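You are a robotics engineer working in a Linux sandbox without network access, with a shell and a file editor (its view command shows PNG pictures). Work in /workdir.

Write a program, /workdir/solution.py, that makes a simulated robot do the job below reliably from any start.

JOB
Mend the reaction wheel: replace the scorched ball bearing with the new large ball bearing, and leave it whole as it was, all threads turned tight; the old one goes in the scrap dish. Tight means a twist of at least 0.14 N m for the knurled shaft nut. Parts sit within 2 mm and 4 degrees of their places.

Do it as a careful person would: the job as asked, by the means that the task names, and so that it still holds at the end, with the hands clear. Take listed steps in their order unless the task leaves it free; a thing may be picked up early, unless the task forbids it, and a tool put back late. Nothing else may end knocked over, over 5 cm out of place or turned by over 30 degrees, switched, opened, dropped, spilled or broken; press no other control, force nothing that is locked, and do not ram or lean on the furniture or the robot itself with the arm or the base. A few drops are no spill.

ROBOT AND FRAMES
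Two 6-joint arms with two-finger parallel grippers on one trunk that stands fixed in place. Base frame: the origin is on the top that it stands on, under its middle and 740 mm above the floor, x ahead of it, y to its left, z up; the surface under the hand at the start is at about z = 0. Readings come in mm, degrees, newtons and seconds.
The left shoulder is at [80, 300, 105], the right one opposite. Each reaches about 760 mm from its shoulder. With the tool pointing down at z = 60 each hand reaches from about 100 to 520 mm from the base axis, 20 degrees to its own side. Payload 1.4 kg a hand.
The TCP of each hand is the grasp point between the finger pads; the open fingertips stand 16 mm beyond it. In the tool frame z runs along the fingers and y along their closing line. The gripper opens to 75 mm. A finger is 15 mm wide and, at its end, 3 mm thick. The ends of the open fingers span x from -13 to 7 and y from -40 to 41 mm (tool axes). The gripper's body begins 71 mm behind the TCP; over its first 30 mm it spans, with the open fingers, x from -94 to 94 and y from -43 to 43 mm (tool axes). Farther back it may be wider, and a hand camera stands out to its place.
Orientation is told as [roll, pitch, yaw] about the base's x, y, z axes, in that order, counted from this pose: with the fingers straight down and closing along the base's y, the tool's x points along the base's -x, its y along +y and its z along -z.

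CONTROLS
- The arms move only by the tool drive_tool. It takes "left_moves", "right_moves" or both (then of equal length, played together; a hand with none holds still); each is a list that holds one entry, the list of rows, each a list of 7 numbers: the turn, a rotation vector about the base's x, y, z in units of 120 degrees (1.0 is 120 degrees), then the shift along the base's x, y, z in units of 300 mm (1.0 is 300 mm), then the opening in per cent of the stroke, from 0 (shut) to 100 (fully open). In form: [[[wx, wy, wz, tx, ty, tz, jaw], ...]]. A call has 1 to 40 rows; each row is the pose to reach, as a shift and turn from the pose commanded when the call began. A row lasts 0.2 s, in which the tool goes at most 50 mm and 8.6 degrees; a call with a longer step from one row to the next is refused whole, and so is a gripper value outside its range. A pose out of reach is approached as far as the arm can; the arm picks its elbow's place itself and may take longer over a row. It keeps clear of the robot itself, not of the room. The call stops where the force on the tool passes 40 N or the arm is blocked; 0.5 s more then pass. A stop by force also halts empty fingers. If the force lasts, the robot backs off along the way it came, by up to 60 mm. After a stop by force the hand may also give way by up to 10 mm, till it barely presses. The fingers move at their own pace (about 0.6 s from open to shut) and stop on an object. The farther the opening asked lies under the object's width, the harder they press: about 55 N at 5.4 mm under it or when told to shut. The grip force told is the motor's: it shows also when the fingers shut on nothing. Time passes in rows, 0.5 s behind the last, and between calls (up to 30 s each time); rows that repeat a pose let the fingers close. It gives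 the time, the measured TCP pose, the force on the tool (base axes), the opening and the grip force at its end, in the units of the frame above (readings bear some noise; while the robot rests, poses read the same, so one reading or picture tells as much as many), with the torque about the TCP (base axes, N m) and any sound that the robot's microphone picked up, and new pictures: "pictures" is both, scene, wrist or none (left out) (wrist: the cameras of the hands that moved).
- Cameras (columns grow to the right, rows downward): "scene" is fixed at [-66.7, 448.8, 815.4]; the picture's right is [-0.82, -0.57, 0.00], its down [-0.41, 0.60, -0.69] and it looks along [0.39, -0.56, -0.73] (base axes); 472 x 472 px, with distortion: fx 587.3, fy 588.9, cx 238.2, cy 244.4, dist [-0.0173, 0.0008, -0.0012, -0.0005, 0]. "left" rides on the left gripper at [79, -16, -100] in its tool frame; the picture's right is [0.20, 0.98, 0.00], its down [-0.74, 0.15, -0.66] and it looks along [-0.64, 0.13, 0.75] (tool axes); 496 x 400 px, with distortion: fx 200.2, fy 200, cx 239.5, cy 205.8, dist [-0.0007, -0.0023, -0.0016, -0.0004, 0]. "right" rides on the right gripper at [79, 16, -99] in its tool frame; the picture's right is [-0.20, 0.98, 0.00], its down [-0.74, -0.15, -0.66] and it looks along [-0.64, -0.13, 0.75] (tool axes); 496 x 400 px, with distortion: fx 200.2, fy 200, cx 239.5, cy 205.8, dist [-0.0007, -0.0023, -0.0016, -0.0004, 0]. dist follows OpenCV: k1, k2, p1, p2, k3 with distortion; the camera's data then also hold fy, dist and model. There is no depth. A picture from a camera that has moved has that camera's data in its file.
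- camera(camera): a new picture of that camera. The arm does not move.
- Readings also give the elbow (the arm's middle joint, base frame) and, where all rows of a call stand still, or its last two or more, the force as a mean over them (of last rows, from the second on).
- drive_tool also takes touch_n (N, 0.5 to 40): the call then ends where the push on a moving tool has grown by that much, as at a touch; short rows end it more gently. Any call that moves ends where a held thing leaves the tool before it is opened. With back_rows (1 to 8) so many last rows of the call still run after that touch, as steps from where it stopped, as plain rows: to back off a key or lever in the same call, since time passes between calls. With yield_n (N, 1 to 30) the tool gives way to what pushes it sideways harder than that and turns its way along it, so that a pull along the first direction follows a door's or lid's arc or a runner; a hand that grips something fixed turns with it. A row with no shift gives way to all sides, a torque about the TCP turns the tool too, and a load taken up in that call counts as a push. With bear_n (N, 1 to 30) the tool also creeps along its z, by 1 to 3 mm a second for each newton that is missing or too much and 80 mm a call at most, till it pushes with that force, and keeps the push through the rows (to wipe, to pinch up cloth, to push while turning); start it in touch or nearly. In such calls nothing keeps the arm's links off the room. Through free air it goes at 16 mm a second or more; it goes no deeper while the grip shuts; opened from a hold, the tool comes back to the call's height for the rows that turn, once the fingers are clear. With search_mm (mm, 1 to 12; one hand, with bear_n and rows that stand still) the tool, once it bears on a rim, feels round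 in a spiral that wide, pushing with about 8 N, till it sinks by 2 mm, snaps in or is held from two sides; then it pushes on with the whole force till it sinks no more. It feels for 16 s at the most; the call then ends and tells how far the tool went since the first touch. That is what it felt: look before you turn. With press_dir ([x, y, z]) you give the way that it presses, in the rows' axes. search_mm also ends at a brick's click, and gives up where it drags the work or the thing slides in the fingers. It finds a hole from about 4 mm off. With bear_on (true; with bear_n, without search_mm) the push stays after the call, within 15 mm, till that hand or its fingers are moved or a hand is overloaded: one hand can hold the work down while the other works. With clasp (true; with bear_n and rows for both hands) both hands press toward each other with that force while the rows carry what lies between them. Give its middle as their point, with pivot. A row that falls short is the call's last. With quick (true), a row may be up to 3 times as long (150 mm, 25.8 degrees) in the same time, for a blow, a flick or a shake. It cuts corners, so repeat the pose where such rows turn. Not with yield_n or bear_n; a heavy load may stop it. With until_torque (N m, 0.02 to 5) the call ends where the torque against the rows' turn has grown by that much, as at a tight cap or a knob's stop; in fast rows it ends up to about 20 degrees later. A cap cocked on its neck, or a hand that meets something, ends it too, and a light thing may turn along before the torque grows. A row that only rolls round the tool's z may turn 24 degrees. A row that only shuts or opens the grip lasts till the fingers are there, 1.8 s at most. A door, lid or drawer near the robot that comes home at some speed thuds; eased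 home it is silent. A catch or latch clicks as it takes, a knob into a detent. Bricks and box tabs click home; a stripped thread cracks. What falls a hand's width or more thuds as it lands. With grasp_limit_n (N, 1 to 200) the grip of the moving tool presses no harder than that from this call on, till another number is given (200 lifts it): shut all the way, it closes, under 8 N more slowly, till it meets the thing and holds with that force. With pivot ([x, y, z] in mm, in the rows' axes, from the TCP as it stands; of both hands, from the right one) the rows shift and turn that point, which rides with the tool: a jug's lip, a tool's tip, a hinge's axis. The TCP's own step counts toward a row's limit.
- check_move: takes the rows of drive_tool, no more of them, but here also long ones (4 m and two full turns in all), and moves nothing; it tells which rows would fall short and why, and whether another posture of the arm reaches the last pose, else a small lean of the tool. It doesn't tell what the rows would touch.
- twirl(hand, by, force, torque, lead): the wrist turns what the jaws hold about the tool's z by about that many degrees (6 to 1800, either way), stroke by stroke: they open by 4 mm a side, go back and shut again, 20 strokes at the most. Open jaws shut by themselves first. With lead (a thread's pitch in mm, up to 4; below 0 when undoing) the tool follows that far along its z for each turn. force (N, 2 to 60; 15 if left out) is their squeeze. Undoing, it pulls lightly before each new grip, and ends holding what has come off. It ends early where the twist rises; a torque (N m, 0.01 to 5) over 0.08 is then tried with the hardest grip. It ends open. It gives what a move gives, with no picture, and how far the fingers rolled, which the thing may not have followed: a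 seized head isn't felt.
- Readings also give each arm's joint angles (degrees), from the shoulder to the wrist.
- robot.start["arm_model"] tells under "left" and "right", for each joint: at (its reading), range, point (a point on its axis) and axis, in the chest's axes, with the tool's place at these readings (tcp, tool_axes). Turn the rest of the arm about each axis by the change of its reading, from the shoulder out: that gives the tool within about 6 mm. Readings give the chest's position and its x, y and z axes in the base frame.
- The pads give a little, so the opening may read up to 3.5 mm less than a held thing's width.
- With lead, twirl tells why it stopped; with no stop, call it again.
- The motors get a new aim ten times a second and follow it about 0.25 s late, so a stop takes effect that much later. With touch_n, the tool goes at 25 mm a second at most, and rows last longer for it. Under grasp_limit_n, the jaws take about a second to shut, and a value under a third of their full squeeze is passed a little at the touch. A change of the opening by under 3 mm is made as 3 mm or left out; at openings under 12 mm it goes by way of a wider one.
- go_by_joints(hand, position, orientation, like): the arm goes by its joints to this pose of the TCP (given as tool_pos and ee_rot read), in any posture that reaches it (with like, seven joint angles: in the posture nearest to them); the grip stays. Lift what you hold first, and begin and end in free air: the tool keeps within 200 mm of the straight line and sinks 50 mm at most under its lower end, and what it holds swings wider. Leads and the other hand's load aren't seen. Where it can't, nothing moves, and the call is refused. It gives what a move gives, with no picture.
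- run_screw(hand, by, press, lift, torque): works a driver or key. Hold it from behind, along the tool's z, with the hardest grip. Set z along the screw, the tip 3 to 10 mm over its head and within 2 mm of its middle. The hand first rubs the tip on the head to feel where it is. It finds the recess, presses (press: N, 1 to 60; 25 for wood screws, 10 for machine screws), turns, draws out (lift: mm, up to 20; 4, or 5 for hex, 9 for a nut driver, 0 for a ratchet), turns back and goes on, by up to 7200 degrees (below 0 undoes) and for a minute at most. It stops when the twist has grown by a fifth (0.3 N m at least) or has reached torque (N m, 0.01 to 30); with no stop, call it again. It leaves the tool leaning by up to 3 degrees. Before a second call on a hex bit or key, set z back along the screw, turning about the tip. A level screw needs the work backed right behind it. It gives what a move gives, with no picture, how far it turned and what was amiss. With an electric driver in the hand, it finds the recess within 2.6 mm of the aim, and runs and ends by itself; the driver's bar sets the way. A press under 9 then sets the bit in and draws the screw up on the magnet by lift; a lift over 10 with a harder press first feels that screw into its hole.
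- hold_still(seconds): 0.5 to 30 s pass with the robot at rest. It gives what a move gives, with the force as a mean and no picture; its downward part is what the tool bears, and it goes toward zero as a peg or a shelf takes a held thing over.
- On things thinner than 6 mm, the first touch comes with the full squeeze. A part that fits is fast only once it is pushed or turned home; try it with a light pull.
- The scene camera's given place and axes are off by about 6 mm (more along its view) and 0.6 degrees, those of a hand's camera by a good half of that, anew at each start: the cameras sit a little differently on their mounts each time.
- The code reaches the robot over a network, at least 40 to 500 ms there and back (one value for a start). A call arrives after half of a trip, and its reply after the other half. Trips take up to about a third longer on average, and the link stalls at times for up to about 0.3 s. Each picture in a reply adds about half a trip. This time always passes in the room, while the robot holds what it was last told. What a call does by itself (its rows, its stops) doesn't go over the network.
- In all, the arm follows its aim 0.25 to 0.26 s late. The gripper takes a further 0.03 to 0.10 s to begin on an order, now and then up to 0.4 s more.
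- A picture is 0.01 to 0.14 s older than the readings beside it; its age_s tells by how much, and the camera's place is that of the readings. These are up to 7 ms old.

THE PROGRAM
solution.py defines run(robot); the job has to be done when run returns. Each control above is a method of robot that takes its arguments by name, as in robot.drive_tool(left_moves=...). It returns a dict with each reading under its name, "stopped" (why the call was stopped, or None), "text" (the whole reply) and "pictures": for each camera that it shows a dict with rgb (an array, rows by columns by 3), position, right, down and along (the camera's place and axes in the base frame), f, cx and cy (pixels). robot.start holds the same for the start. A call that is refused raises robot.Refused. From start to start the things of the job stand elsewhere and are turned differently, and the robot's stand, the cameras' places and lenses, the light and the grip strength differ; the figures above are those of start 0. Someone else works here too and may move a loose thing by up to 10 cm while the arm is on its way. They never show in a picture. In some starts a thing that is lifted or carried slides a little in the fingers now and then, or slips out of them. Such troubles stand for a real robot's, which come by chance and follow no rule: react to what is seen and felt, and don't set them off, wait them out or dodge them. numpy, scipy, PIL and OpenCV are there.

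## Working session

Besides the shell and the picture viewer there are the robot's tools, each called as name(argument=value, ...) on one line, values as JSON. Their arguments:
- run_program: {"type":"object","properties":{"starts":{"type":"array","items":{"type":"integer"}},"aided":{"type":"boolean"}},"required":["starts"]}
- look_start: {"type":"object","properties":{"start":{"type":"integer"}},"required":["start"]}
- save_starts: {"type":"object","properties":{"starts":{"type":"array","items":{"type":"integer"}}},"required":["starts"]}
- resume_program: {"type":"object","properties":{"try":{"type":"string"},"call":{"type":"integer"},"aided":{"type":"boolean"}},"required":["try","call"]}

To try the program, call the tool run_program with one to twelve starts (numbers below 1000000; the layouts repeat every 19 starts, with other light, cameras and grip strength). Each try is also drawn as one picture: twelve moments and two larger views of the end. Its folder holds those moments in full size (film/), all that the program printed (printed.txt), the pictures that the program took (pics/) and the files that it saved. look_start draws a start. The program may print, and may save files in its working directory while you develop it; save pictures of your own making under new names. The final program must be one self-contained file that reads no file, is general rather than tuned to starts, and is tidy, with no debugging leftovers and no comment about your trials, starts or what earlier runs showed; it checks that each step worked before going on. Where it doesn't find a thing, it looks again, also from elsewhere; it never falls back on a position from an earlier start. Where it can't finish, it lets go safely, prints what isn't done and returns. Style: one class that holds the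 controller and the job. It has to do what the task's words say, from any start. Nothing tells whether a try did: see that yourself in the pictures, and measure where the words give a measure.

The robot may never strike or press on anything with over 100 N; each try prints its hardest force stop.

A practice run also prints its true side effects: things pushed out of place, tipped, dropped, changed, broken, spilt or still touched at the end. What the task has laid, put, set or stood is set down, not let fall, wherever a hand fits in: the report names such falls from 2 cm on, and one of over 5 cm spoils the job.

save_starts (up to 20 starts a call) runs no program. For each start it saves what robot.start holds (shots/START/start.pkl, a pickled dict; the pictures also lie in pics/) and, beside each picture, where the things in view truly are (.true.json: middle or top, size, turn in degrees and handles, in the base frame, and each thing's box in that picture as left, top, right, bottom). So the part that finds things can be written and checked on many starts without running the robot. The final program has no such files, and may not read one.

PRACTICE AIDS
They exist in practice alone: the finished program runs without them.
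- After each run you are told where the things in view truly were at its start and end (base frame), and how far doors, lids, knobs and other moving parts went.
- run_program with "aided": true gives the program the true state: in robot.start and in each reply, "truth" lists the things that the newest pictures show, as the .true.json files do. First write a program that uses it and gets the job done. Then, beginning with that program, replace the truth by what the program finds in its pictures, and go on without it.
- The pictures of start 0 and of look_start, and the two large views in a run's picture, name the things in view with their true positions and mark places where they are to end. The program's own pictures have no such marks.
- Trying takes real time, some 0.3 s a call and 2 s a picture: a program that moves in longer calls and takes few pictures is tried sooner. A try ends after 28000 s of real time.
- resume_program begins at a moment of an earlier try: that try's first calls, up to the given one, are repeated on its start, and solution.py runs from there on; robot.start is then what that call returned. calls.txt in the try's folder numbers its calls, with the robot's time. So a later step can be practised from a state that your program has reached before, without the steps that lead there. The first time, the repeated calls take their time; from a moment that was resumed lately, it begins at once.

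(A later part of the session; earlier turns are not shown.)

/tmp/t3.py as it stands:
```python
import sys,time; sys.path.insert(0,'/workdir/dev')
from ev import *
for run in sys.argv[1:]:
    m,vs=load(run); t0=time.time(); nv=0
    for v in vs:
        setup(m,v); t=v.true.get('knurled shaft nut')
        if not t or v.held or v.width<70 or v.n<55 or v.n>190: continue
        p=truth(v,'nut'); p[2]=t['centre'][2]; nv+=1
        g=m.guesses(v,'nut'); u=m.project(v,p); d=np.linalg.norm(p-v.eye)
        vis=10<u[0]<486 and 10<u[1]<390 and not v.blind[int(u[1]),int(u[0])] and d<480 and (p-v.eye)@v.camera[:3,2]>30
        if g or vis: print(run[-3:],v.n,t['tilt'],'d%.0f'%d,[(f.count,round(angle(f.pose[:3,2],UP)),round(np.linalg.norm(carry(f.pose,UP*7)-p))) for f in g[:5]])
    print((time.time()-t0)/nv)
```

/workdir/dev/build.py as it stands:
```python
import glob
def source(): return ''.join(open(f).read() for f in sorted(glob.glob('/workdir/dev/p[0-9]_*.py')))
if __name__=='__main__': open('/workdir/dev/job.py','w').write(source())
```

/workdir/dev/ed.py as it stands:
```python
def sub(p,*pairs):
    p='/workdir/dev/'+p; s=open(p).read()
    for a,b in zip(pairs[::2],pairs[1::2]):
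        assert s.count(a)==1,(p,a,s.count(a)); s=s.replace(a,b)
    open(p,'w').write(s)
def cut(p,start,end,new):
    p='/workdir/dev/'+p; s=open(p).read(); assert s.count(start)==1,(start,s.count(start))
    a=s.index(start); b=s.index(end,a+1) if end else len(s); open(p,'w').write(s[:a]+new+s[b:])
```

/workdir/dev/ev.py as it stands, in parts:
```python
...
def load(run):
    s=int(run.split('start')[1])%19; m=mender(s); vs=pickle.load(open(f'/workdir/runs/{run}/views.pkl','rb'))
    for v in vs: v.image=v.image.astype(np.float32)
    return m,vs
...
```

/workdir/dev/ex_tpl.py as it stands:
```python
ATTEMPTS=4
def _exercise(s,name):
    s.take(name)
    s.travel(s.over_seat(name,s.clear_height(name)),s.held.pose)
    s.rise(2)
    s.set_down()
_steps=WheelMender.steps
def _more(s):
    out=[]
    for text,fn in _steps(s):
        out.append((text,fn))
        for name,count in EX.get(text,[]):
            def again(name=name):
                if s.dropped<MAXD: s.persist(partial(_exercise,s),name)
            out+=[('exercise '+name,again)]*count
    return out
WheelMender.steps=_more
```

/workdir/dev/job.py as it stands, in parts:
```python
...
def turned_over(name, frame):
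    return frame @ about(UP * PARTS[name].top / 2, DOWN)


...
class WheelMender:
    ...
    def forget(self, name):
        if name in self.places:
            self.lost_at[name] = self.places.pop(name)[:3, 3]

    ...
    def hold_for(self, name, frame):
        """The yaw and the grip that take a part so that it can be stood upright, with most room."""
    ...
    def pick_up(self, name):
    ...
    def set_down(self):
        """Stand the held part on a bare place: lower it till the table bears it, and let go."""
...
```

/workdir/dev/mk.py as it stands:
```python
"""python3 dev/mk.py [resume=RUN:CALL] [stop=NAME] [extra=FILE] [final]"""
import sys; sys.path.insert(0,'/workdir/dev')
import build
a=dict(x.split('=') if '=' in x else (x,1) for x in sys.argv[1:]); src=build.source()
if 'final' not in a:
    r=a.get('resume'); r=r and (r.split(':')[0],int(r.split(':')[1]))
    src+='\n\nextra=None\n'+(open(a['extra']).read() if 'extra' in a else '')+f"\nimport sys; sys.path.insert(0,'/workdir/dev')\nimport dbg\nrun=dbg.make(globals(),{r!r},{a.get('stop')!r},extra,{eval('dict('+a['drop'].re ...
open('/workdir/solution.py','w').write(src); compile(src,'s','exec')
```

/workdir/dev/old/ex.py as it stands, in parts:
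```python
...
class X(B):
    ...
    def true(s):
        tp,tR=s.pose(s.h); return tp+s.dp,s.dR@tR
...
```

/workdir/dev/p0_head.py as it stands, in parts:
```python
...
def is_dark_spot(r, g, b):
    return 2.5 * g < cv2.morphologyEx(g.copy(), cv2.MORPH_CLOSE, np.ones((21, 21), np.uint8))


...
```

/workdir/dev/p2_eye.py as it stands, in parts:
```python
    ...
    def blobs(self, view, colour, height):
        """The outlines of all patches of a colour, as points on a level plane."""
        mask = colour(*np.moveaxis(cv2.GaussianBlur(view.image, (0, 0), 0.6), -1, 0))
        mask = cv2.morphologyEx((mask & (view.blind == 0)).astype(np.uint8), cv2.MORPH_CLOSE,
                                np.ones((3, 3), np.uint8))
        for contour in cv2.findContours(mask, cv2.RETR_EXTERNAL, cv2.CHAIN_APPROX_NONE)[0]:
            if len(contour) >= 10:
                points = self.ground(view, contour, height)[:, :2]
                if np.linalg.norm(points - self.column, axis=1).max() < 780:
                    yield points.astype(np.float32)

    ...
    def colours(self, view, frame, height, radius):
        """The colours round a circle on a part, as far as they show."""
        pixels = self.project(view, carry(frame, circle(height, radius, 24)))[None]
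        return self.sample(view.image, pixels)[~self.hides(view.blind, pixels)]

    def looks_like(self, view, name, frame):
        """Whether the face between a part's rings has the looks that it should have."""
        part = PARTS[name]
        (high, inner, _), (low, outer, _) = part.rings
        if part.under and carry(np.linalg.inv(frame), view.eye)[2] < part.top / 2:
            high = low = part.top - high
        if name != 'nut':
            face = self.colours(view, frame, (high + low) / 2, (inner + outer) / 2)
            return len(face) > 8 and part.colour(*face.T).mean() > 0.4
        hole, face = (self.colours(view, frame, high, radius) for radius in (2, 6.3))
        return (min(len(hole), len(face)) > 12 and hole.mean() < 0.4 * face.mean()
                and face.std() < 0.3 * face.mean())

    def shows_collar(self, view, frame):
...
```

View /tmp/a.png

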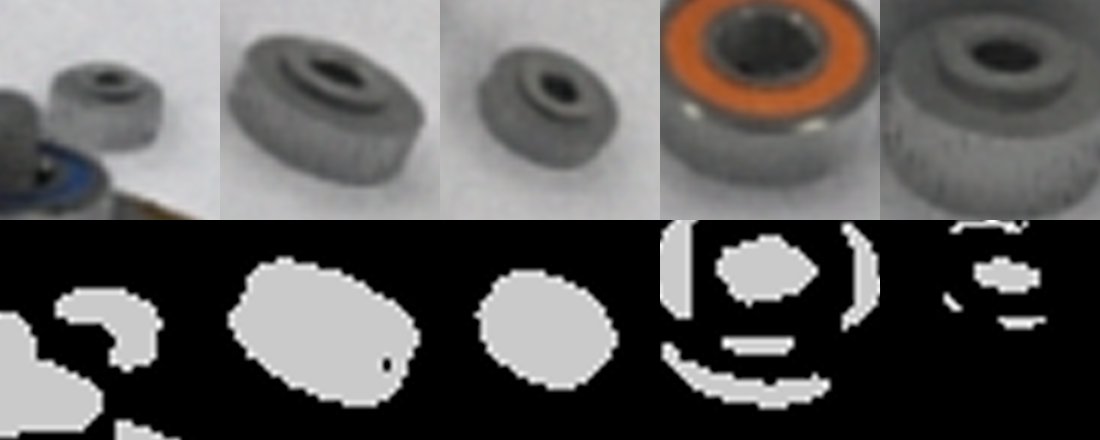

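```bash
cd /workdir/dev; python3 - <<'E'
from ed import *
sub('p0_head.py',"    return 2.5 * g < cv2.morphologyEx(g.copy(), cv2.MORPH_CLOSE, np.ones((21, 21), np.uint8))",
"    surround = cv2.morphologyEx(g.copy(), cv2.MORPH_CLOSE, np.ones((21, 21), np.uint8))\n    return g < np.minimum(0.45 * surround, 0.1)")
sub('p2_eye.py',"len(contour) >= 10","len(contour) >= 6",
'''        hole, face = (self.colours(view, frame, high, radius) for radius in (2, 6.3))
        return (min(len(hole), len(face)) > 12 and hole.mean() < 0.4 * face.mean()
                and face.std() < 0.3 * face.mean())
''','''        hole, face, rim = (self.colours(view, frame, high, radius) for radius in (2, 6.3, 10))
        return (min(map(len, (hole, face, rim))) > 12 and hole.mean() < 0.4 * face.mean()
                and face.std() < 0.3 * face.mean() and np.ptp(rim.mean(axis=0)) < 0.3 * rim.mean())
''')
E
time python3 /tmp/t3.py 021_start3 | cut -c1-120
```

```text
rt3 65 180 d302 []
rt3 66 180 d259 [(59, 180, 3)]
rt3 68 180 d348 [(52, 178, 2), (51, 178, 1), (47, 101, 12), (45, 101, 12)]
rt3 69 180 d174 [(66, 180, 2), (66, 180, 2), (66, 180, 2), (66, 180, 2), (66, 180, 2)]
rt3 70 180 d167 [(66, 179, 2), (66, 179, 1), (66, 179, 2), (66, 179, 2), (66, 179, 2)]
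rt3 71 180 d168 [(50, 178, 3), (50, 178, 4), (50, 178, 4), (49, 178, 4), (48, 178, 3)]
rt3 102 0 d180 [(55, 0, 2), (55, 0, 2), (55, 0, 1), (54, 0, 1)]
rt3 103 0 d181 [(57, 1, 3), (57, 1, 3), (36, 88, 10), (35, 88, 10)]
rt3 104 0 d167 [(44, 1, 4), (44, 1, 4), (44, 1, 4), (44, 1, 4)]
rt3 125 169 d317 [(36, 169, 8)]
rt3 128 169 d273 [(32, 167, 26), (23, 105, 31), (21, 110, 17)]
rt3 149 169 d343 [(37, 173, 4)]
rt3 154 169 d204 [(24, 83, 359)]
rt3 158 169 d273 [(36, 176, 9), (34, 122, 16), (32, 114, 27), (25, 107, 26)]
rt3 159 169 d160 [(50, 180, 1)]
rt3 161 169 d257 [(35, 168, 28), (27, 128, 13), (26, 17, 25), (26, 10, 21)]
rt3 163 169 d291 []
rt3 169 169 d280 [(47, 177, 7), (46, 177, 6), (35, 104, 21), (34, 104, 20)]
rt3 170 169 d270 [(43, 176, 9), (40, 174, 14), (35, 110, 22), (35, 110, 23)]
rt3 171 169 d371 [(35, 174, 3)]
rt3 177 169 d299 [(39, 169, 8), (36, 95, 26), (32, 97, 26)]
rt3 183 169 d204 [(23, 80, 354)]
rt3 185 169 d313 [(48, 178, 4), (45, 179, 3), (23, 109, 11)]
0.5597011832629933
real	0m38.822s
user	0m38.606s
sys	0m0.364s
```

```bash
cd /workdir/dev; python3 - <<'E'
import json,glob
for s in range(19):
    T={}
    for f in glob.glob(f'/workdir/shots/{s}/pics/*.true.json'):
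        d=json.load(open(f)); d=d if isinstance(d,list) else d.get('things',d)
        for t in d:
            if 'centre' in t: T[t['name']]=t['centre'][:2]
    print(s,*[(k[:5],*map(int,T[k])) for k in('wheel cover','scrap dish','large ball bearing','leaflet') if k in T])
E
cat > ex_flip.py <<'E'
EX={'take the nut off':[('nut',1)]}; MAXD=4
E
cat ex_tpl.py >> ex_flip.py; cat >> ex_flip.py <<'E'
_ex=_exercise
def _exercise(s,name):
    if not getattr(s,'flipped',0):
        s.flipped=1; W=type(s)
        s.hold_for=lambda n,T: W.hold_for(s,n,turned_over(n,T))
        try:
            for _ in range(2):
                s.pick_up('nut'); s.held.pose=turned_over('nut',s.held.pose); s.gauge=lambda *a:None; s.set_down(); del s.gauge; s.forget('nut')
        finally: del s.hold_for
        print('## sabotaged')
    _ex(s,name)
E
python3 mk.py extra=ex_flip.py drop=nut:0,max:4 "stop=take the flywheel off"
```

```text
0 ('wheel', 270, 80) ('scrap', 320, -210) ('large', 182, -40) ('leafl', 584, -38)
1 ('wheel', 170, 80) ('scrap', 220, -210) ('large', 108, -43) ('leafl', 474, -15)
2 ('wheel', 220, 30) ('scrap', 270, -260) ('large', 137, -141) ('leafl', 510, -56)
3 ('wheel', 270, 80) ('scrap', 320, -210) ('large', 280, -59) ('leafl', 489, -29)
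4 ('wheel', 270, 180) ('scrap', 320, -110) ('large', 53, 124) ('leafl', 539, 178)
5 ('wheel', 270, 80) ('scrap', 320, -210) ('large', 99, -89) ('leafl', 539, 74)
6 ('wheel', 270, 80) ('scrap', 320, -210) ('large', 121, -24) ('leafl', 506, -50)
7 ('wheel', 220, 80) ('scrap', 270, -210) ('large', 165, -135) ('leafl', 470, -38)
8 ('wheel', 270, 80) ('scrap', 320, -210) ('large', 361, -66) ('leafl', 539, 156)
9 ('wheel', 170, 80) ('scrap', 220, -210) ('large', 212, -89) ('leafl', 395, -40)
10 ('wheel', 270, 30) ('scrap', 292, -178) ('large', 194, -114) ('leafl', 556, 86)
11 ('wheel', 270, 180) ('scrap', 247, -61) ('large', 73, 106) ('leafl', 555, 79)
12 ('wheel', 220, 130) ('scrap', 270, -160) ('large', 78, -52) ('leafl', 489, 147)
13 ('wheel', 270, 80) ('scrap', 320, -210) ('large', 89, -87) ('leafl', 476, 170)
14 ('wheel', 220, 130) ('scrap', 257, -41) ('large', 86, 70) ('leafl', 438, 131)
15 ('wheel', 270, 80) ('scrap', 173, -166) ('large', 326, -56) ('leafl', 562, 165)
16 ('wheel', 270, 80) ('scrap', 291, -94) ('large', 128, 80) ('leafl', 519, -31)
17 ('wheel', 270, 80) ('scrap', 298, -102) ('large', 129, 48) ('leafl', 550, 29)
18 ('wheel', 270, 180) ('scrap', 276, -7) ('large', 126, 196) ('leafl', 512, 130)
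```

run_program(starts=[0,14], aided=true)

```text
start 0: the program ran to its end; ended at 221 s after 81 calls; force stops 0; side effects: none; picture: runs/022_start0/film.png
truly, at the start (base frame, mm): large ball bearing middle [182.0, -40.0, 5.0], turned 69.0 degrees; wheel cover middle [270.0, 80.0, 61.0], turned -90.0 degrees; scrap dish inside top [320.0, -210.0, 4.0], turned -90.0 degrees; scrap dish middle [320.0, -210.0, 11.0], turned -90.0 degrees; leaflet middle [584.0, -38.0, 133.0], turned -91.0 degrees
truly, at the end (base frame, mm): large ball bearing middle [184.0, -40.0, 5.0], turned 69.0 degrees; flywheel middle [270.0, 80.0, 41.0], turned -90.0 degrees; small ball bearing middle [270.0, 80.0, 59.0], turned -90.0 degrees; knurled shaft nut middle [155.0, 87.0, 7.0], turned -138.0 degrees; wheel cover middle [289.0, 254.0, 43.0], turned -54.0 degrees; scrap dish inside top [320.0, -210.0, 4.0], turned -90.0 degrees; metal wrist band middle [197.0, -720.0, 30.0], turned -90.0 degrees; scrap dish middle [320.0, -210.0, 11.0], turned -90.0 degrees; wrist band tester test button middle [347.0, -835.0, 83.0], slid to -0.0 (shut 0.0, open 5.0); metal wrist band middle [197.0, -862.0, 30.0], turned -60.0 degrees; leaflet middle [584.0, -38.0, 133.0], turned -91.0 degrees
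truly, parts that move: wrist band tester test button slides from 0 (shut) to 5 (open) mm: -0 at the start, -0 to -0 on the way, -0 at the end
## hold nut yaw -45 lean -35
Trying again, as a move was cut short: left hand out of reach, approached as far as the arm can.
Trying again, as a move was cut short: left hand out of reach, approached as far as the arm can.
The wheel is mended.
   TRUTH large bal [-86 -120] z0 tilt0 | wheel cov [19 174] z0 tilt0 | scrap dis [50 -290] z0 tilt0 | flywheel [0 0] z27 tilt0 | small bal [0 0] z54 tilt0 | knurled s [-115 7] z0 tilt0

start 14: the program ran to its end; ended at 235 s after 89 calls; force stops 0; side effects: none; picture: runs/022_start14/film.png
truly, at the start (base frame, mm): large ball bearing middle [86.0, 70.0, 5.0], turned 171.0 degrees; wheel cover middle [220.0, 130.0, 61.0], turned -90.0 degrees; scrap dish inside top [257.0, -41.0, 4.0], turned -104.0 degrees; leaflet middle [438.0, 131.0, 133.0], turned -93.0 degrees; scrap dish middle [257.0, -41.0, 11.0], turned -104.0 degrees
truly, at the end (base frame, mm): large ball bearing middle [86.0, 70.0, 5.0], turned 171.0 degrees; flywheel middle [220.0, 130.0, 41.0], turned -90.0 degrees; small ball bearing middle [220.0, 130.0, 59.0], turned -90.0 degrees; knurled shaft nut middle [240.0, 259.0, 7.0], turned 173.0 degrees; wheel cover middle [268.0, 388.0, 43.0], turned -27.0 degrees; scrap dish inside top [257.0, -41.0, 4.0], turned -104.0 degrees; leaflet middle [438.0, 131.0, 133.0], turned -93.0 degrees; metal wrist band middle [147.0, -670.0, 30.0], turned -90.0 degrees; scrap dish middle [257.0, -41.0, 11.0], turned -104.0 degrees; metal wrist band middle [147.0, -812.0, 30.0], turned -60.0 degrees
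truly, parts that move: wrist band tester test button slides from 0 (shut) to 5 (open) mm: -0 at the start, -0 to -0 on the way, -0 at the end
## hold nut yaw 60 lean -25
## inspect nut 67-70 at [-102 -143] est [-99 -161 10] tilt 0 true [-99 -159 7] tilt 0
## hold nut yaw -60 lean -25
Trying again, as a move was cut short: left hand out of reach, approached as far as the arm can.
The wheel is mended.
   TRUTH large bal [-134 -60] z0 tilt0 | wheel cov [48 258] z0 tilt0 | scrap dis [37 -171] z0 tilt0 | flywheel [0 0] z27 tilt0 | small bal [0 0] z54 tilt0 | knurled s [20 129] z0 tilt0
```

```bash
cd /workdir; ls; ls dev; wc -l dev/p*.py; ls runs | tail -20
```

```text
dev
pics
runs
shots
solution.py
start0
__pycache__
bak1
bak2
bak3
bak4
build.py
dbg.py
ed.py
ev.py
ex_flip.py
ex_nut.py
ex_tpl.py
final_020.py
job.py
mk.py
mont.py
off.py
old
p0_head.py
p1_arm.py
p2_eye.py
p3_hand.py
p4_job.py
p5_back.py
p9_main.py
plot.py
  208 dev/p0_head.py
  209 dev/p1_arm.py
  435 dev/p2_eye.py
  153 dev/p3_hand.py
  310 dev/p4_job.py
  238 dev/p5_back.py
   68 dev/p9_main.py
   14 dev/plot.py
 1635 total
018_start3
018_start8
019_start10
019_start13
019_start14
019_start15
019_start16
019_start17
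019_start18
019_start5
019_start6
019_start7
019_start9
020_start100
020_start109
021_start0
021_start14
021_start3
022_start0
022_start14
```

```bash
cd /workdir/dev; cat p0_head.py p1_arm.py
```

```text
"""Mend the reaction wheel: swap its scorched ball bearing for the new one.

Lengths are in mm, angles in degrees, forces in N. A pose is a 4 x 4 matrix in the base frame, and
a twist is a shift and a rotation vector about the pose's own origin, both along the base's axes.
"""
from functools import partial
from types import SimpleNamespace

import cv2
import numpy as np
from scipy import linalg, ndimage
from scipy.spatial.transform import Rotation

UP = np.array([0.0, 0.0, 1.0])
DOWN = np.diag([-1.0, 1.0, -1.0])

# Joints: spring rate in N mm per degree, the lag that friction causes, the gears' play each way.
STIFFNESS = np.array([1400.0, 1400.0, 1400.0, 175.0, 175.0, 87.0])
FRICTION = np.array([0.45, 0.7, 0.6, 0.3, 0.5, 0.65])
BACKLASH = np.array([0.15, 0, 0, 0, 0.1, 0.15])
SLACK = 1.5  # how much of the margin to its limits a joint may use once a move is planned

# Hand, in tool axes. A finger's y counts outward from its pad.
FINGER_EDGE = np.array([[-32.9, 0, -20], [-6.06, 0, 16], [7, 0, 16], [7, 2.72, 16],
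                        [7, 7.5, -11.2], [7, 23.7, -50]])
FINGER_SECTIONS = [(16, -6.1, 2.8), (-11.2, -26.4, 7.5), (-60, -63, 28)]  # z, least x, thickness
BODY = [(-94, 5), (-45, 45), (-190, -66)]
CAMERA_BODY = [(55, 105), (-38, 38), (-135, -76)]
PAD_MIDDLE = np.array([-1.0, 0.0, 10.0])
PICK_LEANS = range(-35, 36, 5)  # how far the hand may lean outward to pick a part up
PUT_LEANS = (-8, 42)  # and to put it down

# Weights on linear red, green and blue that bring a colour out.
LIGHT = np.array([1, 1, 1], np.float32) / 3
WARM = np.array([1, 0, -1], np.float32)
BLUE = -WARM
NOT_RED = np.array([-0.4, 0.7, 0.7], np.float32)


def warm_hue(low, high, least):
    """A test for colours between red (0) and yellow (1) that are at least that strong."""
    return lambda r, g, b: ((r - b > least) & (r > 1.8 * b)
                            & (g - b > low * (r - b)) & (g - b < high * (r - b)))


def is_blue(r, g, b):
    return (b - r > 0.04) & (b > 1.7 * r)


def is_dark_spot(r, g, b):
    surround = cv2.morphologyEx(g.copy(), cv2.MORPH_CLOSE, np.ones((21, 21), np.uint8))
    return g < np.minimum(0.45 * surround, 0.1)


def part_model(profile, rings, slope=0.0, under=None, lip=None, **figures):
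    return SimpleNamespace(profile=profile, radius=profile[0][1], top=profile[-1][0], rings=rings,
                           slope=slope, under=under, lip=lip, **figures)


def bearing_model(radius, rings, **figures):
    return part_model([(0, radius), (10, radius)], rings, under=rings, width=2 * radius, weight=0.4,
                      **figures)


# profile: (height, radius) from the foot up; seat: the foot's height in the wheel; gates: heights
# over the seat at which it is centred on its way down; snug: the height under which the wheel holds
# it; width: the diameter that is gripped; toe: the fingertips' height over the foot in a grip.
# rings: (height, radius, side) of round edges, side being 1 where the channel rises outward by at
# least step; slope: how steeply the face falls away at them; under: the rings that it shows when
# turned over; lip: the radius of an edge at the foot, of which only the near side shows.
PARTS = {
    'cover': part_model(
        [(0, 56.5), (34, 56.5), (68, 30), (86, 15)], [(68.8, 30.1, 1), (34.7, 56.5, -1)], slope=1.4,
        lip=56.5, seat=18, gates=(68, 12), snug=8, width=30, toe=70.5, weight=2.0,
        colour=is_blue, channel=BLUE, step=0.012),
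    'nut': part_model(
        [(0, 14), (14, 14)], [(14, 4.4, 1), (14, 14, 1)], under=[(14, 4.4, 1), (12, 14, 1)], lip=8.1,
        seat=65, gates=(13.5,), snug=7, width=28, toe=2.5, weight=0.5,
        colour=is_dark_spot, channel=LIGHT, step=0.02),
    'flywheel': part_model(
        [(0, 47), (14.5, 47), (37, 14)], [(14.5, 38, 1), (14.5, 46.95, -1)],
        seat=27, gates=(53,), snug=38, width=43, toe=14, weight=3.7,
        colour=warm_hue(0.35, 0.7, 0.05), channel=WARM, step=0.03),
    'small bearing': bearing_model(
        14, [(10.3, 8.6, 1), (10.3, 11.2, -1)], seat=54, gates=(26, 14), snug=10, toe=3,
        colour=is_blue, channel=BLUE, step=0.02),
    'old bearing': bearing_model(
        16, [(10.5, 8.9, -1), (10.5, 13, 1)], seat=26, gates=(), snug=38, toe=1,
        colour=warm_hue(0.15, 0.45, 0.015), channel=WARM, step=0.004),
    'new bearing': bearing_model(
        16, [(10.7, 8.9, 1), (10.7, 12.9, -1)], seat=26, gates=(54, 41), snug=38, toe=1,
        colour=warm_hue(0.09, 0.35, 0.25), channel=WARM, step=0.06),
}
# Ways in which a dropped part may lie: (tilt, count of directions), and heights on the jig.
TILTS = [(0, 1), (22, 6), (45, 10), (68, 12), (90, 14)]
LEDGES = (8, 22, 40, 62)
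DISH = SimpleNamespace(spans=[(-55, 55), (-40, 40), (0, 22)], top=22, floor=4,
                       colour=warm_hue(-0.15, 0.08, 0.07))
PLATE = np.array([[75.0, -80], [75, 80], [-75, 80], [-75, -80]])
LABEL = np.array([[-61.5, -60], [-72.3, -60], [-72.3, 60], [-61.5, 60]])
PLATE_TOP = 8.0
TRAY = [(8, 57), (24, 57), (36, 16), (76, 5)]
SHAFT_TIP = 75.0
PITCH = 1.25
ATTEMPTS = 7  # tries at each step
SETBACKS = (RuntimeError, ValueError, cv2.error)
HOME = 2.0  # a part that is seen lower than this over its seat is home
TIGHT = 0.2  # N m at which a stroke ends; 0.14 is asked for
NUT_SQUEEZE = 42  # holds that twist, but lets the fingers slip before the thread is overloaded
STROKE = 110.0  # the hand rolls this far each way to turn the nut
# Places to look from: the hand's distance from its column, height and outward lean.
HIGH_STAND = (205, 200, 12)
SEARCH_STANDS = [(190, 135, -8), (260, 160, 6), (360, 160, 14), (450, 150, 22)]
LEAFLET_GAP = 150.0  # the leaflet stands behind the wheel; looking ends this far beyond the shaft
WIDE_REACHES = (12, 8, 5, 3, 2, 1.5)  # pixels searched for edges while the arm's errors are unknown


def turn(vector):
    return cv2.Rodrigues(np.radians(np.asarray(vector, float)))[0]


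def pose(position, rotation=np.eye(3)):
    result = np.eye(4)
    result[:3, :3], result[:3, 3] = rotation, position
    return result


def carry(frame, points):
    return np.asarray(points, float) @ frame[:3, :3].T + frame[:3, 3]


def nudge(frame, twist):
    return pose(frame[:3, 3] + twist[:3], turn(twist[3:]) @ frame[:3, :3])


def gap(goal, frame):
    """The twist that takes frame to goal."""
    spin = Rotation.from_matrix(goal[:3, :3] @ frame[:3, :3].T).as_rotvec(degrees=True)
    return np.r_[goal[:3, 3] - frame[:3, 3], spin]


def unit(vectors):
    return vectors / (np.linalg.norm(vectors, axis=-1, keepdims=True) + 1e-12)


def angle(first, second):
    return np.degrees(np.arctan2(np.linalg.norm(np.cross(first, second)), first @ second))


def tilt_to(start, end):
    """The least rotation that takes one direction to another."""
    return turn(unit(np.cross(start, end)) * angle(start, end))


def about(point, rotation):
    return pose(point - rotation @ point, rotation)


def turned_over(name, frame):
    return frame @ about(UP * PARTS[name].top / 2, DOWN)


def leaning(lean):
    """The base's axes in tool axes while the hand leans outward, its camera's side down."""
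    return turn([0, lean, 0]) @ DOWN


def circle(height, radius, count=64):
    angles = np.arange(count) * 2 * np.pi / count
    return np.c_[radius * np.cos(angles), radius * np.sin(angles), np.full(count, float(height))]


def solid(profile):
    return np.vstack([circle(height, radius) for height, radius in profile])


def box(spans):
    return np.array(np.meshgrid(*spans), float).reshape(3, -1).T


def ring(height, radius, side):
    """Points round a level edge, each with the edge's direction."""
    points = circle(height, radius, int(20 + radius))
    return np.c_[points, side * unit(np.cross(UP, points))]


def silhouette(points, eye):
    """Points along the outline of a convex body as the eye sees it, each with its direction."""
    ahead = unit(points.mean(axis=0) - eye)
    right = unit(np.cross(ahead, [0.3, 0.2, 1.0]))
    local = (points - eye) @ np.c_[right, np.cross(ahead, right), ahead]
    flat = (local[:, :2] / local[:, 2:]).astype(np.float32)
    hull, edges = points[cv2.convexHull(flat, clockwise=True, returnPoints=False)[:, 0]], []
    for start, end in zip(hull, np.roll(hull, -1, axis=0)):
        count = int(np.linalg.norm(end - start) / 4) + 1
        shares = (np.arange(count)[:, None] + 0.5) / count
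        edges.append(np.c_[start + shares * (end - start),
                           np.tile(unit(end - start), (count, 1))])
    return np.vstack(edges)


def stroke(start, end, count):
    """Points along a straight edge, each with the edge's direction."""
    start, end = np.asarray(start, float), np.asarray(end, float)
    points = start + np.linspace(0.1, 0.9, count)[:, None] * (end - start)
    return np.c_[points, np.tile(unit(end - start), (count, 1))]


class WheelMender:
    """One arm does the job. Its camera tells where the hand and the parts truly are."""

    def __init__(self, robot):
        self.robot = robot
        self.now = dict(robot.start)
        self.model = robot.start['arm_model']
        self.held = None
        self.blocked = False
        self.places = {}  # poses of the things on the table
        self.lost_at = {}  # where missing things were last
        self.snags = []  # places where something unseen was in the way
        self.wall = []  # cylinders that stand in for the leaflet
        self.stack = dict.fromkeys(['old bearing', 'flywheel', 'small bearing', 'nut', 'cover'], 0.0)
        self.aims = {hand: self.read_pose(hand) for hand in ('left', 'right')}
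        self.learn_arm('left')

    # ---------------------------------------------------------------- the arm's model

    def learn_arm(self, hand):
        self.hand, model = hand, self.model[hand]
        chest = pose(self.now['chest position'], np.transpose(self.now['chest axes']))
        self.moving = np.linalg.norm(model['axis'], axis=1) > 0.5
        self.home = np.array(model['at'])[self.moving]
        self.limits = np.array(model['range'])[self.moving] + [2.5, -2.5]
        self.points = carry(chest, model['point'])[self.moving]
        self.axes = unit(np.array(model['axis'])[self.moving] @ chest[:3, :3].T)
        tool_axes = Rotation.from_matrix(np.transpose(model['tool_axes'])).as_matrix()
        self.tool_home = chest @ pose(model['tcp'], tool_axes)
        self.column = self.points[0, :2]
        self.inward = -np.sign(self.column[1])
        self.jaw = self.now[self.hand + '_width']
        self.bias, self.lag = np.zeros(6), FRICTION.copy()
        self.force = np.zeros(3)
        # Unknowns: joint zeros, the hand's twist on its flange, a local rest, the jig's x, y, yaw.
        self.error = np.zeros(21)
        self.doubt = np.diag(np.square([1, 1, 1, 2.5, 2.5, 2.5] + [0.7] * 3 + [0.4] * 3
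                                       + [1] * 3 + [0.3] * 3 + [40, 40, 10]))
        self.mount = None
        self.q = np.array(self.now[self.hand + '_joint angles'])[self.moving]
        self.read_joints()
        self.q_seen = self.q

    def read_pose(self, hand):
        spin = Rotation.from_euler('xyz', self.now[hand + '_ee_rot'], degrees=True).as_matrix()
        return pose(self.now[hand + '_tool_pos'], spin @ DOWN)

    def read_joints(self):
        """The links' angles: the motors' (from the tool's finer reading) less the gears' play."""
        rough = np.array(self.now[self.hand + '_joint angles'])[self.moving]
        motors = self.solve(self.read_pose(self.hand), rough, self.chain)[0]
        self.q = np.clip(self.q, motors - BACKLASH, motors + BACKLASH)
        self.width = self.now[self.hand + '_width']

    def chain(self, q):
        """The tool's pose as the motors tell it, and its twist per degree of each joint."""
        frame, points, axes = np.eye(4), [], []
        for axis, point, change in zip(self.axes, self.points, q - self.home):
            points.append(carry(frame, point))
            axes.append(frame[:3, :3] @ axis)
            frame = frame @ about(point, turn(axis * change))
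        tool = frame @ self.tool_home
        return tool, np.c_[np.radians(np.cross(axes, tool[:3, 3] - points)), axes].T

    def true_chain(self, q):
        tool, jacobian = self.chain(q + self.error[:6])
        mount = self.error[6:12].reshape(2, 3) @ tool[:3, :3].T
        return nudge(tool, mount.ravel() + self.error[12:18]), jacobian

    @property
    def aim(self):
        return self.aims[self.hand]

    @property
    def tool(self):
        return self.true_chain(self.q)[0]

    @property
    def jig(self):
        return pose([*self.error[18:20], 0], turn(UP * self.error[20]))

    def solve(self, goal, q, chain=None, slack=0.0):
        """Joint angles for a pose, and whether the arm can take them."""
        weight = np.array([1, 1, 1, 3.5, 3.5, 3.5])
        for _ in range(30):
            tool, jacobian = (chain or self.true_chain)(q)
            miss = gap(goal, tool) * weight
            if np.abs(miss).max() < 0.01:
                return q, bool(np.all(np.abs(q - np.clip(q, *self.limits.T)) <= slack))
            slope = jacobian * weight[:, None]
            step = np.linalg.solve(slope.T @ slope + 0.003 * np.eye(6), slope.T @ miss)
            q = q + step * min(1, 25 / np.abs(step).max())
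        return q, False

    def bearing_of(self, point):
        """The direction of a point as seen from the arm's column."""
        return np.degrees(np.arctan2(point[1] - self.column[1], point[0] - self.column[0]))

    def around(self, direction, distance, height):
        return np.r_[self.column, height] + turn(UP * direction)[:, 0] * distance

    def joints_for(self, goal, slack=0.0):
        """Joint angles for a pose with the elbow up, or None if it is out of reach."""
        direction = self.bearing_of(goal[:3, 3])
        heading = turn(-UP * direction) @ goal[:3, 1]
        seed = np.array([self.home[0] + direction * self.axes[0, 2], 20, 95, 65, 90, 0])
        seed[5] = np.degrees(np.arctan2(-heading[0], heading[1]))
        q, good = self.solve(goal, seed, slack=slack)
        return q if good else None

    # ---------------------------------------------------------------- moving

    def call(self, control, **arguments):
        try:
            reply = getattr(self.robot, control)(**arguments)
        except self.robot.Refused as error:
            raise RuntimeError('a call was refused: %s' % error) from error
        self.now.update({'pictures': {}, 'stopped': None, **reply})
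        self.read_joints()
        return reply

    def drive(self, aims, may_stop=False, **options):
        """Send commanded poses as rows; tell whether they all ran without a stop."""
        while aims:
            batch, aims = aims[:40], aims[40:]
            twists = [gap(aim, self.aim) for aim in batch]
            rows = [[*(t[3:] / 120), *(t[:3] / 300), min(self.jaw / 0.75, 100.0)] for t in twists]
            extra = dict(options, pictures='none') if aims else options
            reply = self.call('drive_tool', **{self.hand + '_moves': [np.array(rows).tolist()]},
                              **extra)
            trouble = reply['stopped'] or next((key for key in reply if 'out of reach' in key), None)
            self.aims[self.hand] = self.read_pose(self.hand) if trouble else batch[-1]
            self.blocked = bool(reply['stopped'])
            if self.held and trouble:
                self.call('hold_still', seconds=0.5)
            if self.held and self.width < PARTS[self.held.name].width - 6:
                name = self.held.name
                self.lost_at[name], self.held = self.load_foot(), None
                raise RuntimeError('the %s slipped out of the fingers' % name)
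            if trouble and not may_stop:
                raise RuntimeError('a move was cut short: %s' % trouble)
            if trouble:
                return False
        return True

    def between(self, start, end, share):
        """Joint angles part way along a straight path that bends only to pass the arm's column."""
        q = start + share * (end - start)
        ends = np.array([self.true_chain(angles)[0][:3, 3] for angles in (start, end)])
        point = ends[0] + share * (ends[1] - ends[0])
        least = min(*np.linalg.norm(ends[:, :2] - self.column, axis=1), 200)
        distance = max(np.linalg.norm(point[:2] - self.column), least)
        goal = pose(self.around(self.bearing_of(point), distance, point[2]),
                    self.true_chain(q)[0][:3, :3])
        exact, good = self.solve(goal, q, slack=SLACK)
        return exact if good else q

    def go(self, *goals, jaw=None, push=0.0, speed=200.0, spin=35.0, free=True, **options):
        """Take the hand through true poses, bearing what it holds and pushing upward by push.

        The command leads each joint by its friction and by what its spring gives under the load.
        After a move through free air, what is still missing corrects that lead.
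        """
        path, lifts = [self.q], [self.force]
        force = UP * (push + (PARTS[self.held.name].weight if self.held else 0))
        for goal in goals:
            start, end = path[-1], self.solve(goal, path[-1], slack=SLACK)
            end = end[0] if end[1] else self.joints_for(goal, SLACK)
            if end is None:
                raise RuntimeError('a place is out of reach')
            twist = gap(goal, self.true_chain(start)[0])
            swing = max(np.linalg.norm(twist[3:]), abs(end[5] - start[5]))
            seconds = 1.6 * max(np.linalg.norm(twist[:3]) / speed, swing / spin,
                                np.linalg.norm(force - lifts[-1]) / 30)
            count = max(int(np.ceil(seconds / 0.2)), 1)
            shares = (1 - np.cos(np.pi * np.arange(1, count + 1) / count)) / 2
            path += [self.between(start, end, share) for share in shares]
            lifts += [lifts[-1] + share * (force - lifts[-1]) for share in shares]

        def give(q, lift):
            return np.degrees(self.chain(q)[1][:3].T @ lift) / STIFFNESS

        lead = self.solve(self.aim, self.q, self.chain)[0] - self.q - give(self.q, self.force)
        side = np.clip((lead - self.bias) / self.lag, -1, 1)
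        aims = []
        if jaw is not None and jaw != self.jaw:
            self.jaw, aims = jaw, [self.aim]
        for before, q, lift in zip(path, path[1:], lifts[1:]):
            side = np.clip(side + (q - before) / 0.05, -1, 1)
            angles = q + self.bias + side * self.lag + give(q, lift)
            aim = self.chain(np.clip(angles, *(self.limits + [-2, 2]).T))[0]
            last = aims[-1] if aims else self.aim
            twist = gap(aim, last)
            longest = 3 if options.get('quick') else 1
            count = int(max(np.linalg.norm(twist[:3]) / 48, np.linalg.norm(twist[3:]) / 8.3)
                        / longest) + 1
            aims += [nudge(last, twist * k / count) for k in range(1, count + 1)]
        self.force, self.q = force, path[max(len(path) - 4, 0)]
        done = self.drive(aims, **options)
        if done and free:
            miss = np.clip(path[-1] - self.q, -0.6, 0.6) * (np.abs(side) > 0.99)
            self.bias += 0.45 * miss
            self.lag = np.clip(self.lag + 0.25 * side * miss, FRICTION / 2, FRICTION * 2)
        return done

    def set_jaw(self, width, **options):
        self.jaw = width
        return self.drive([self.aim], **options)
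```

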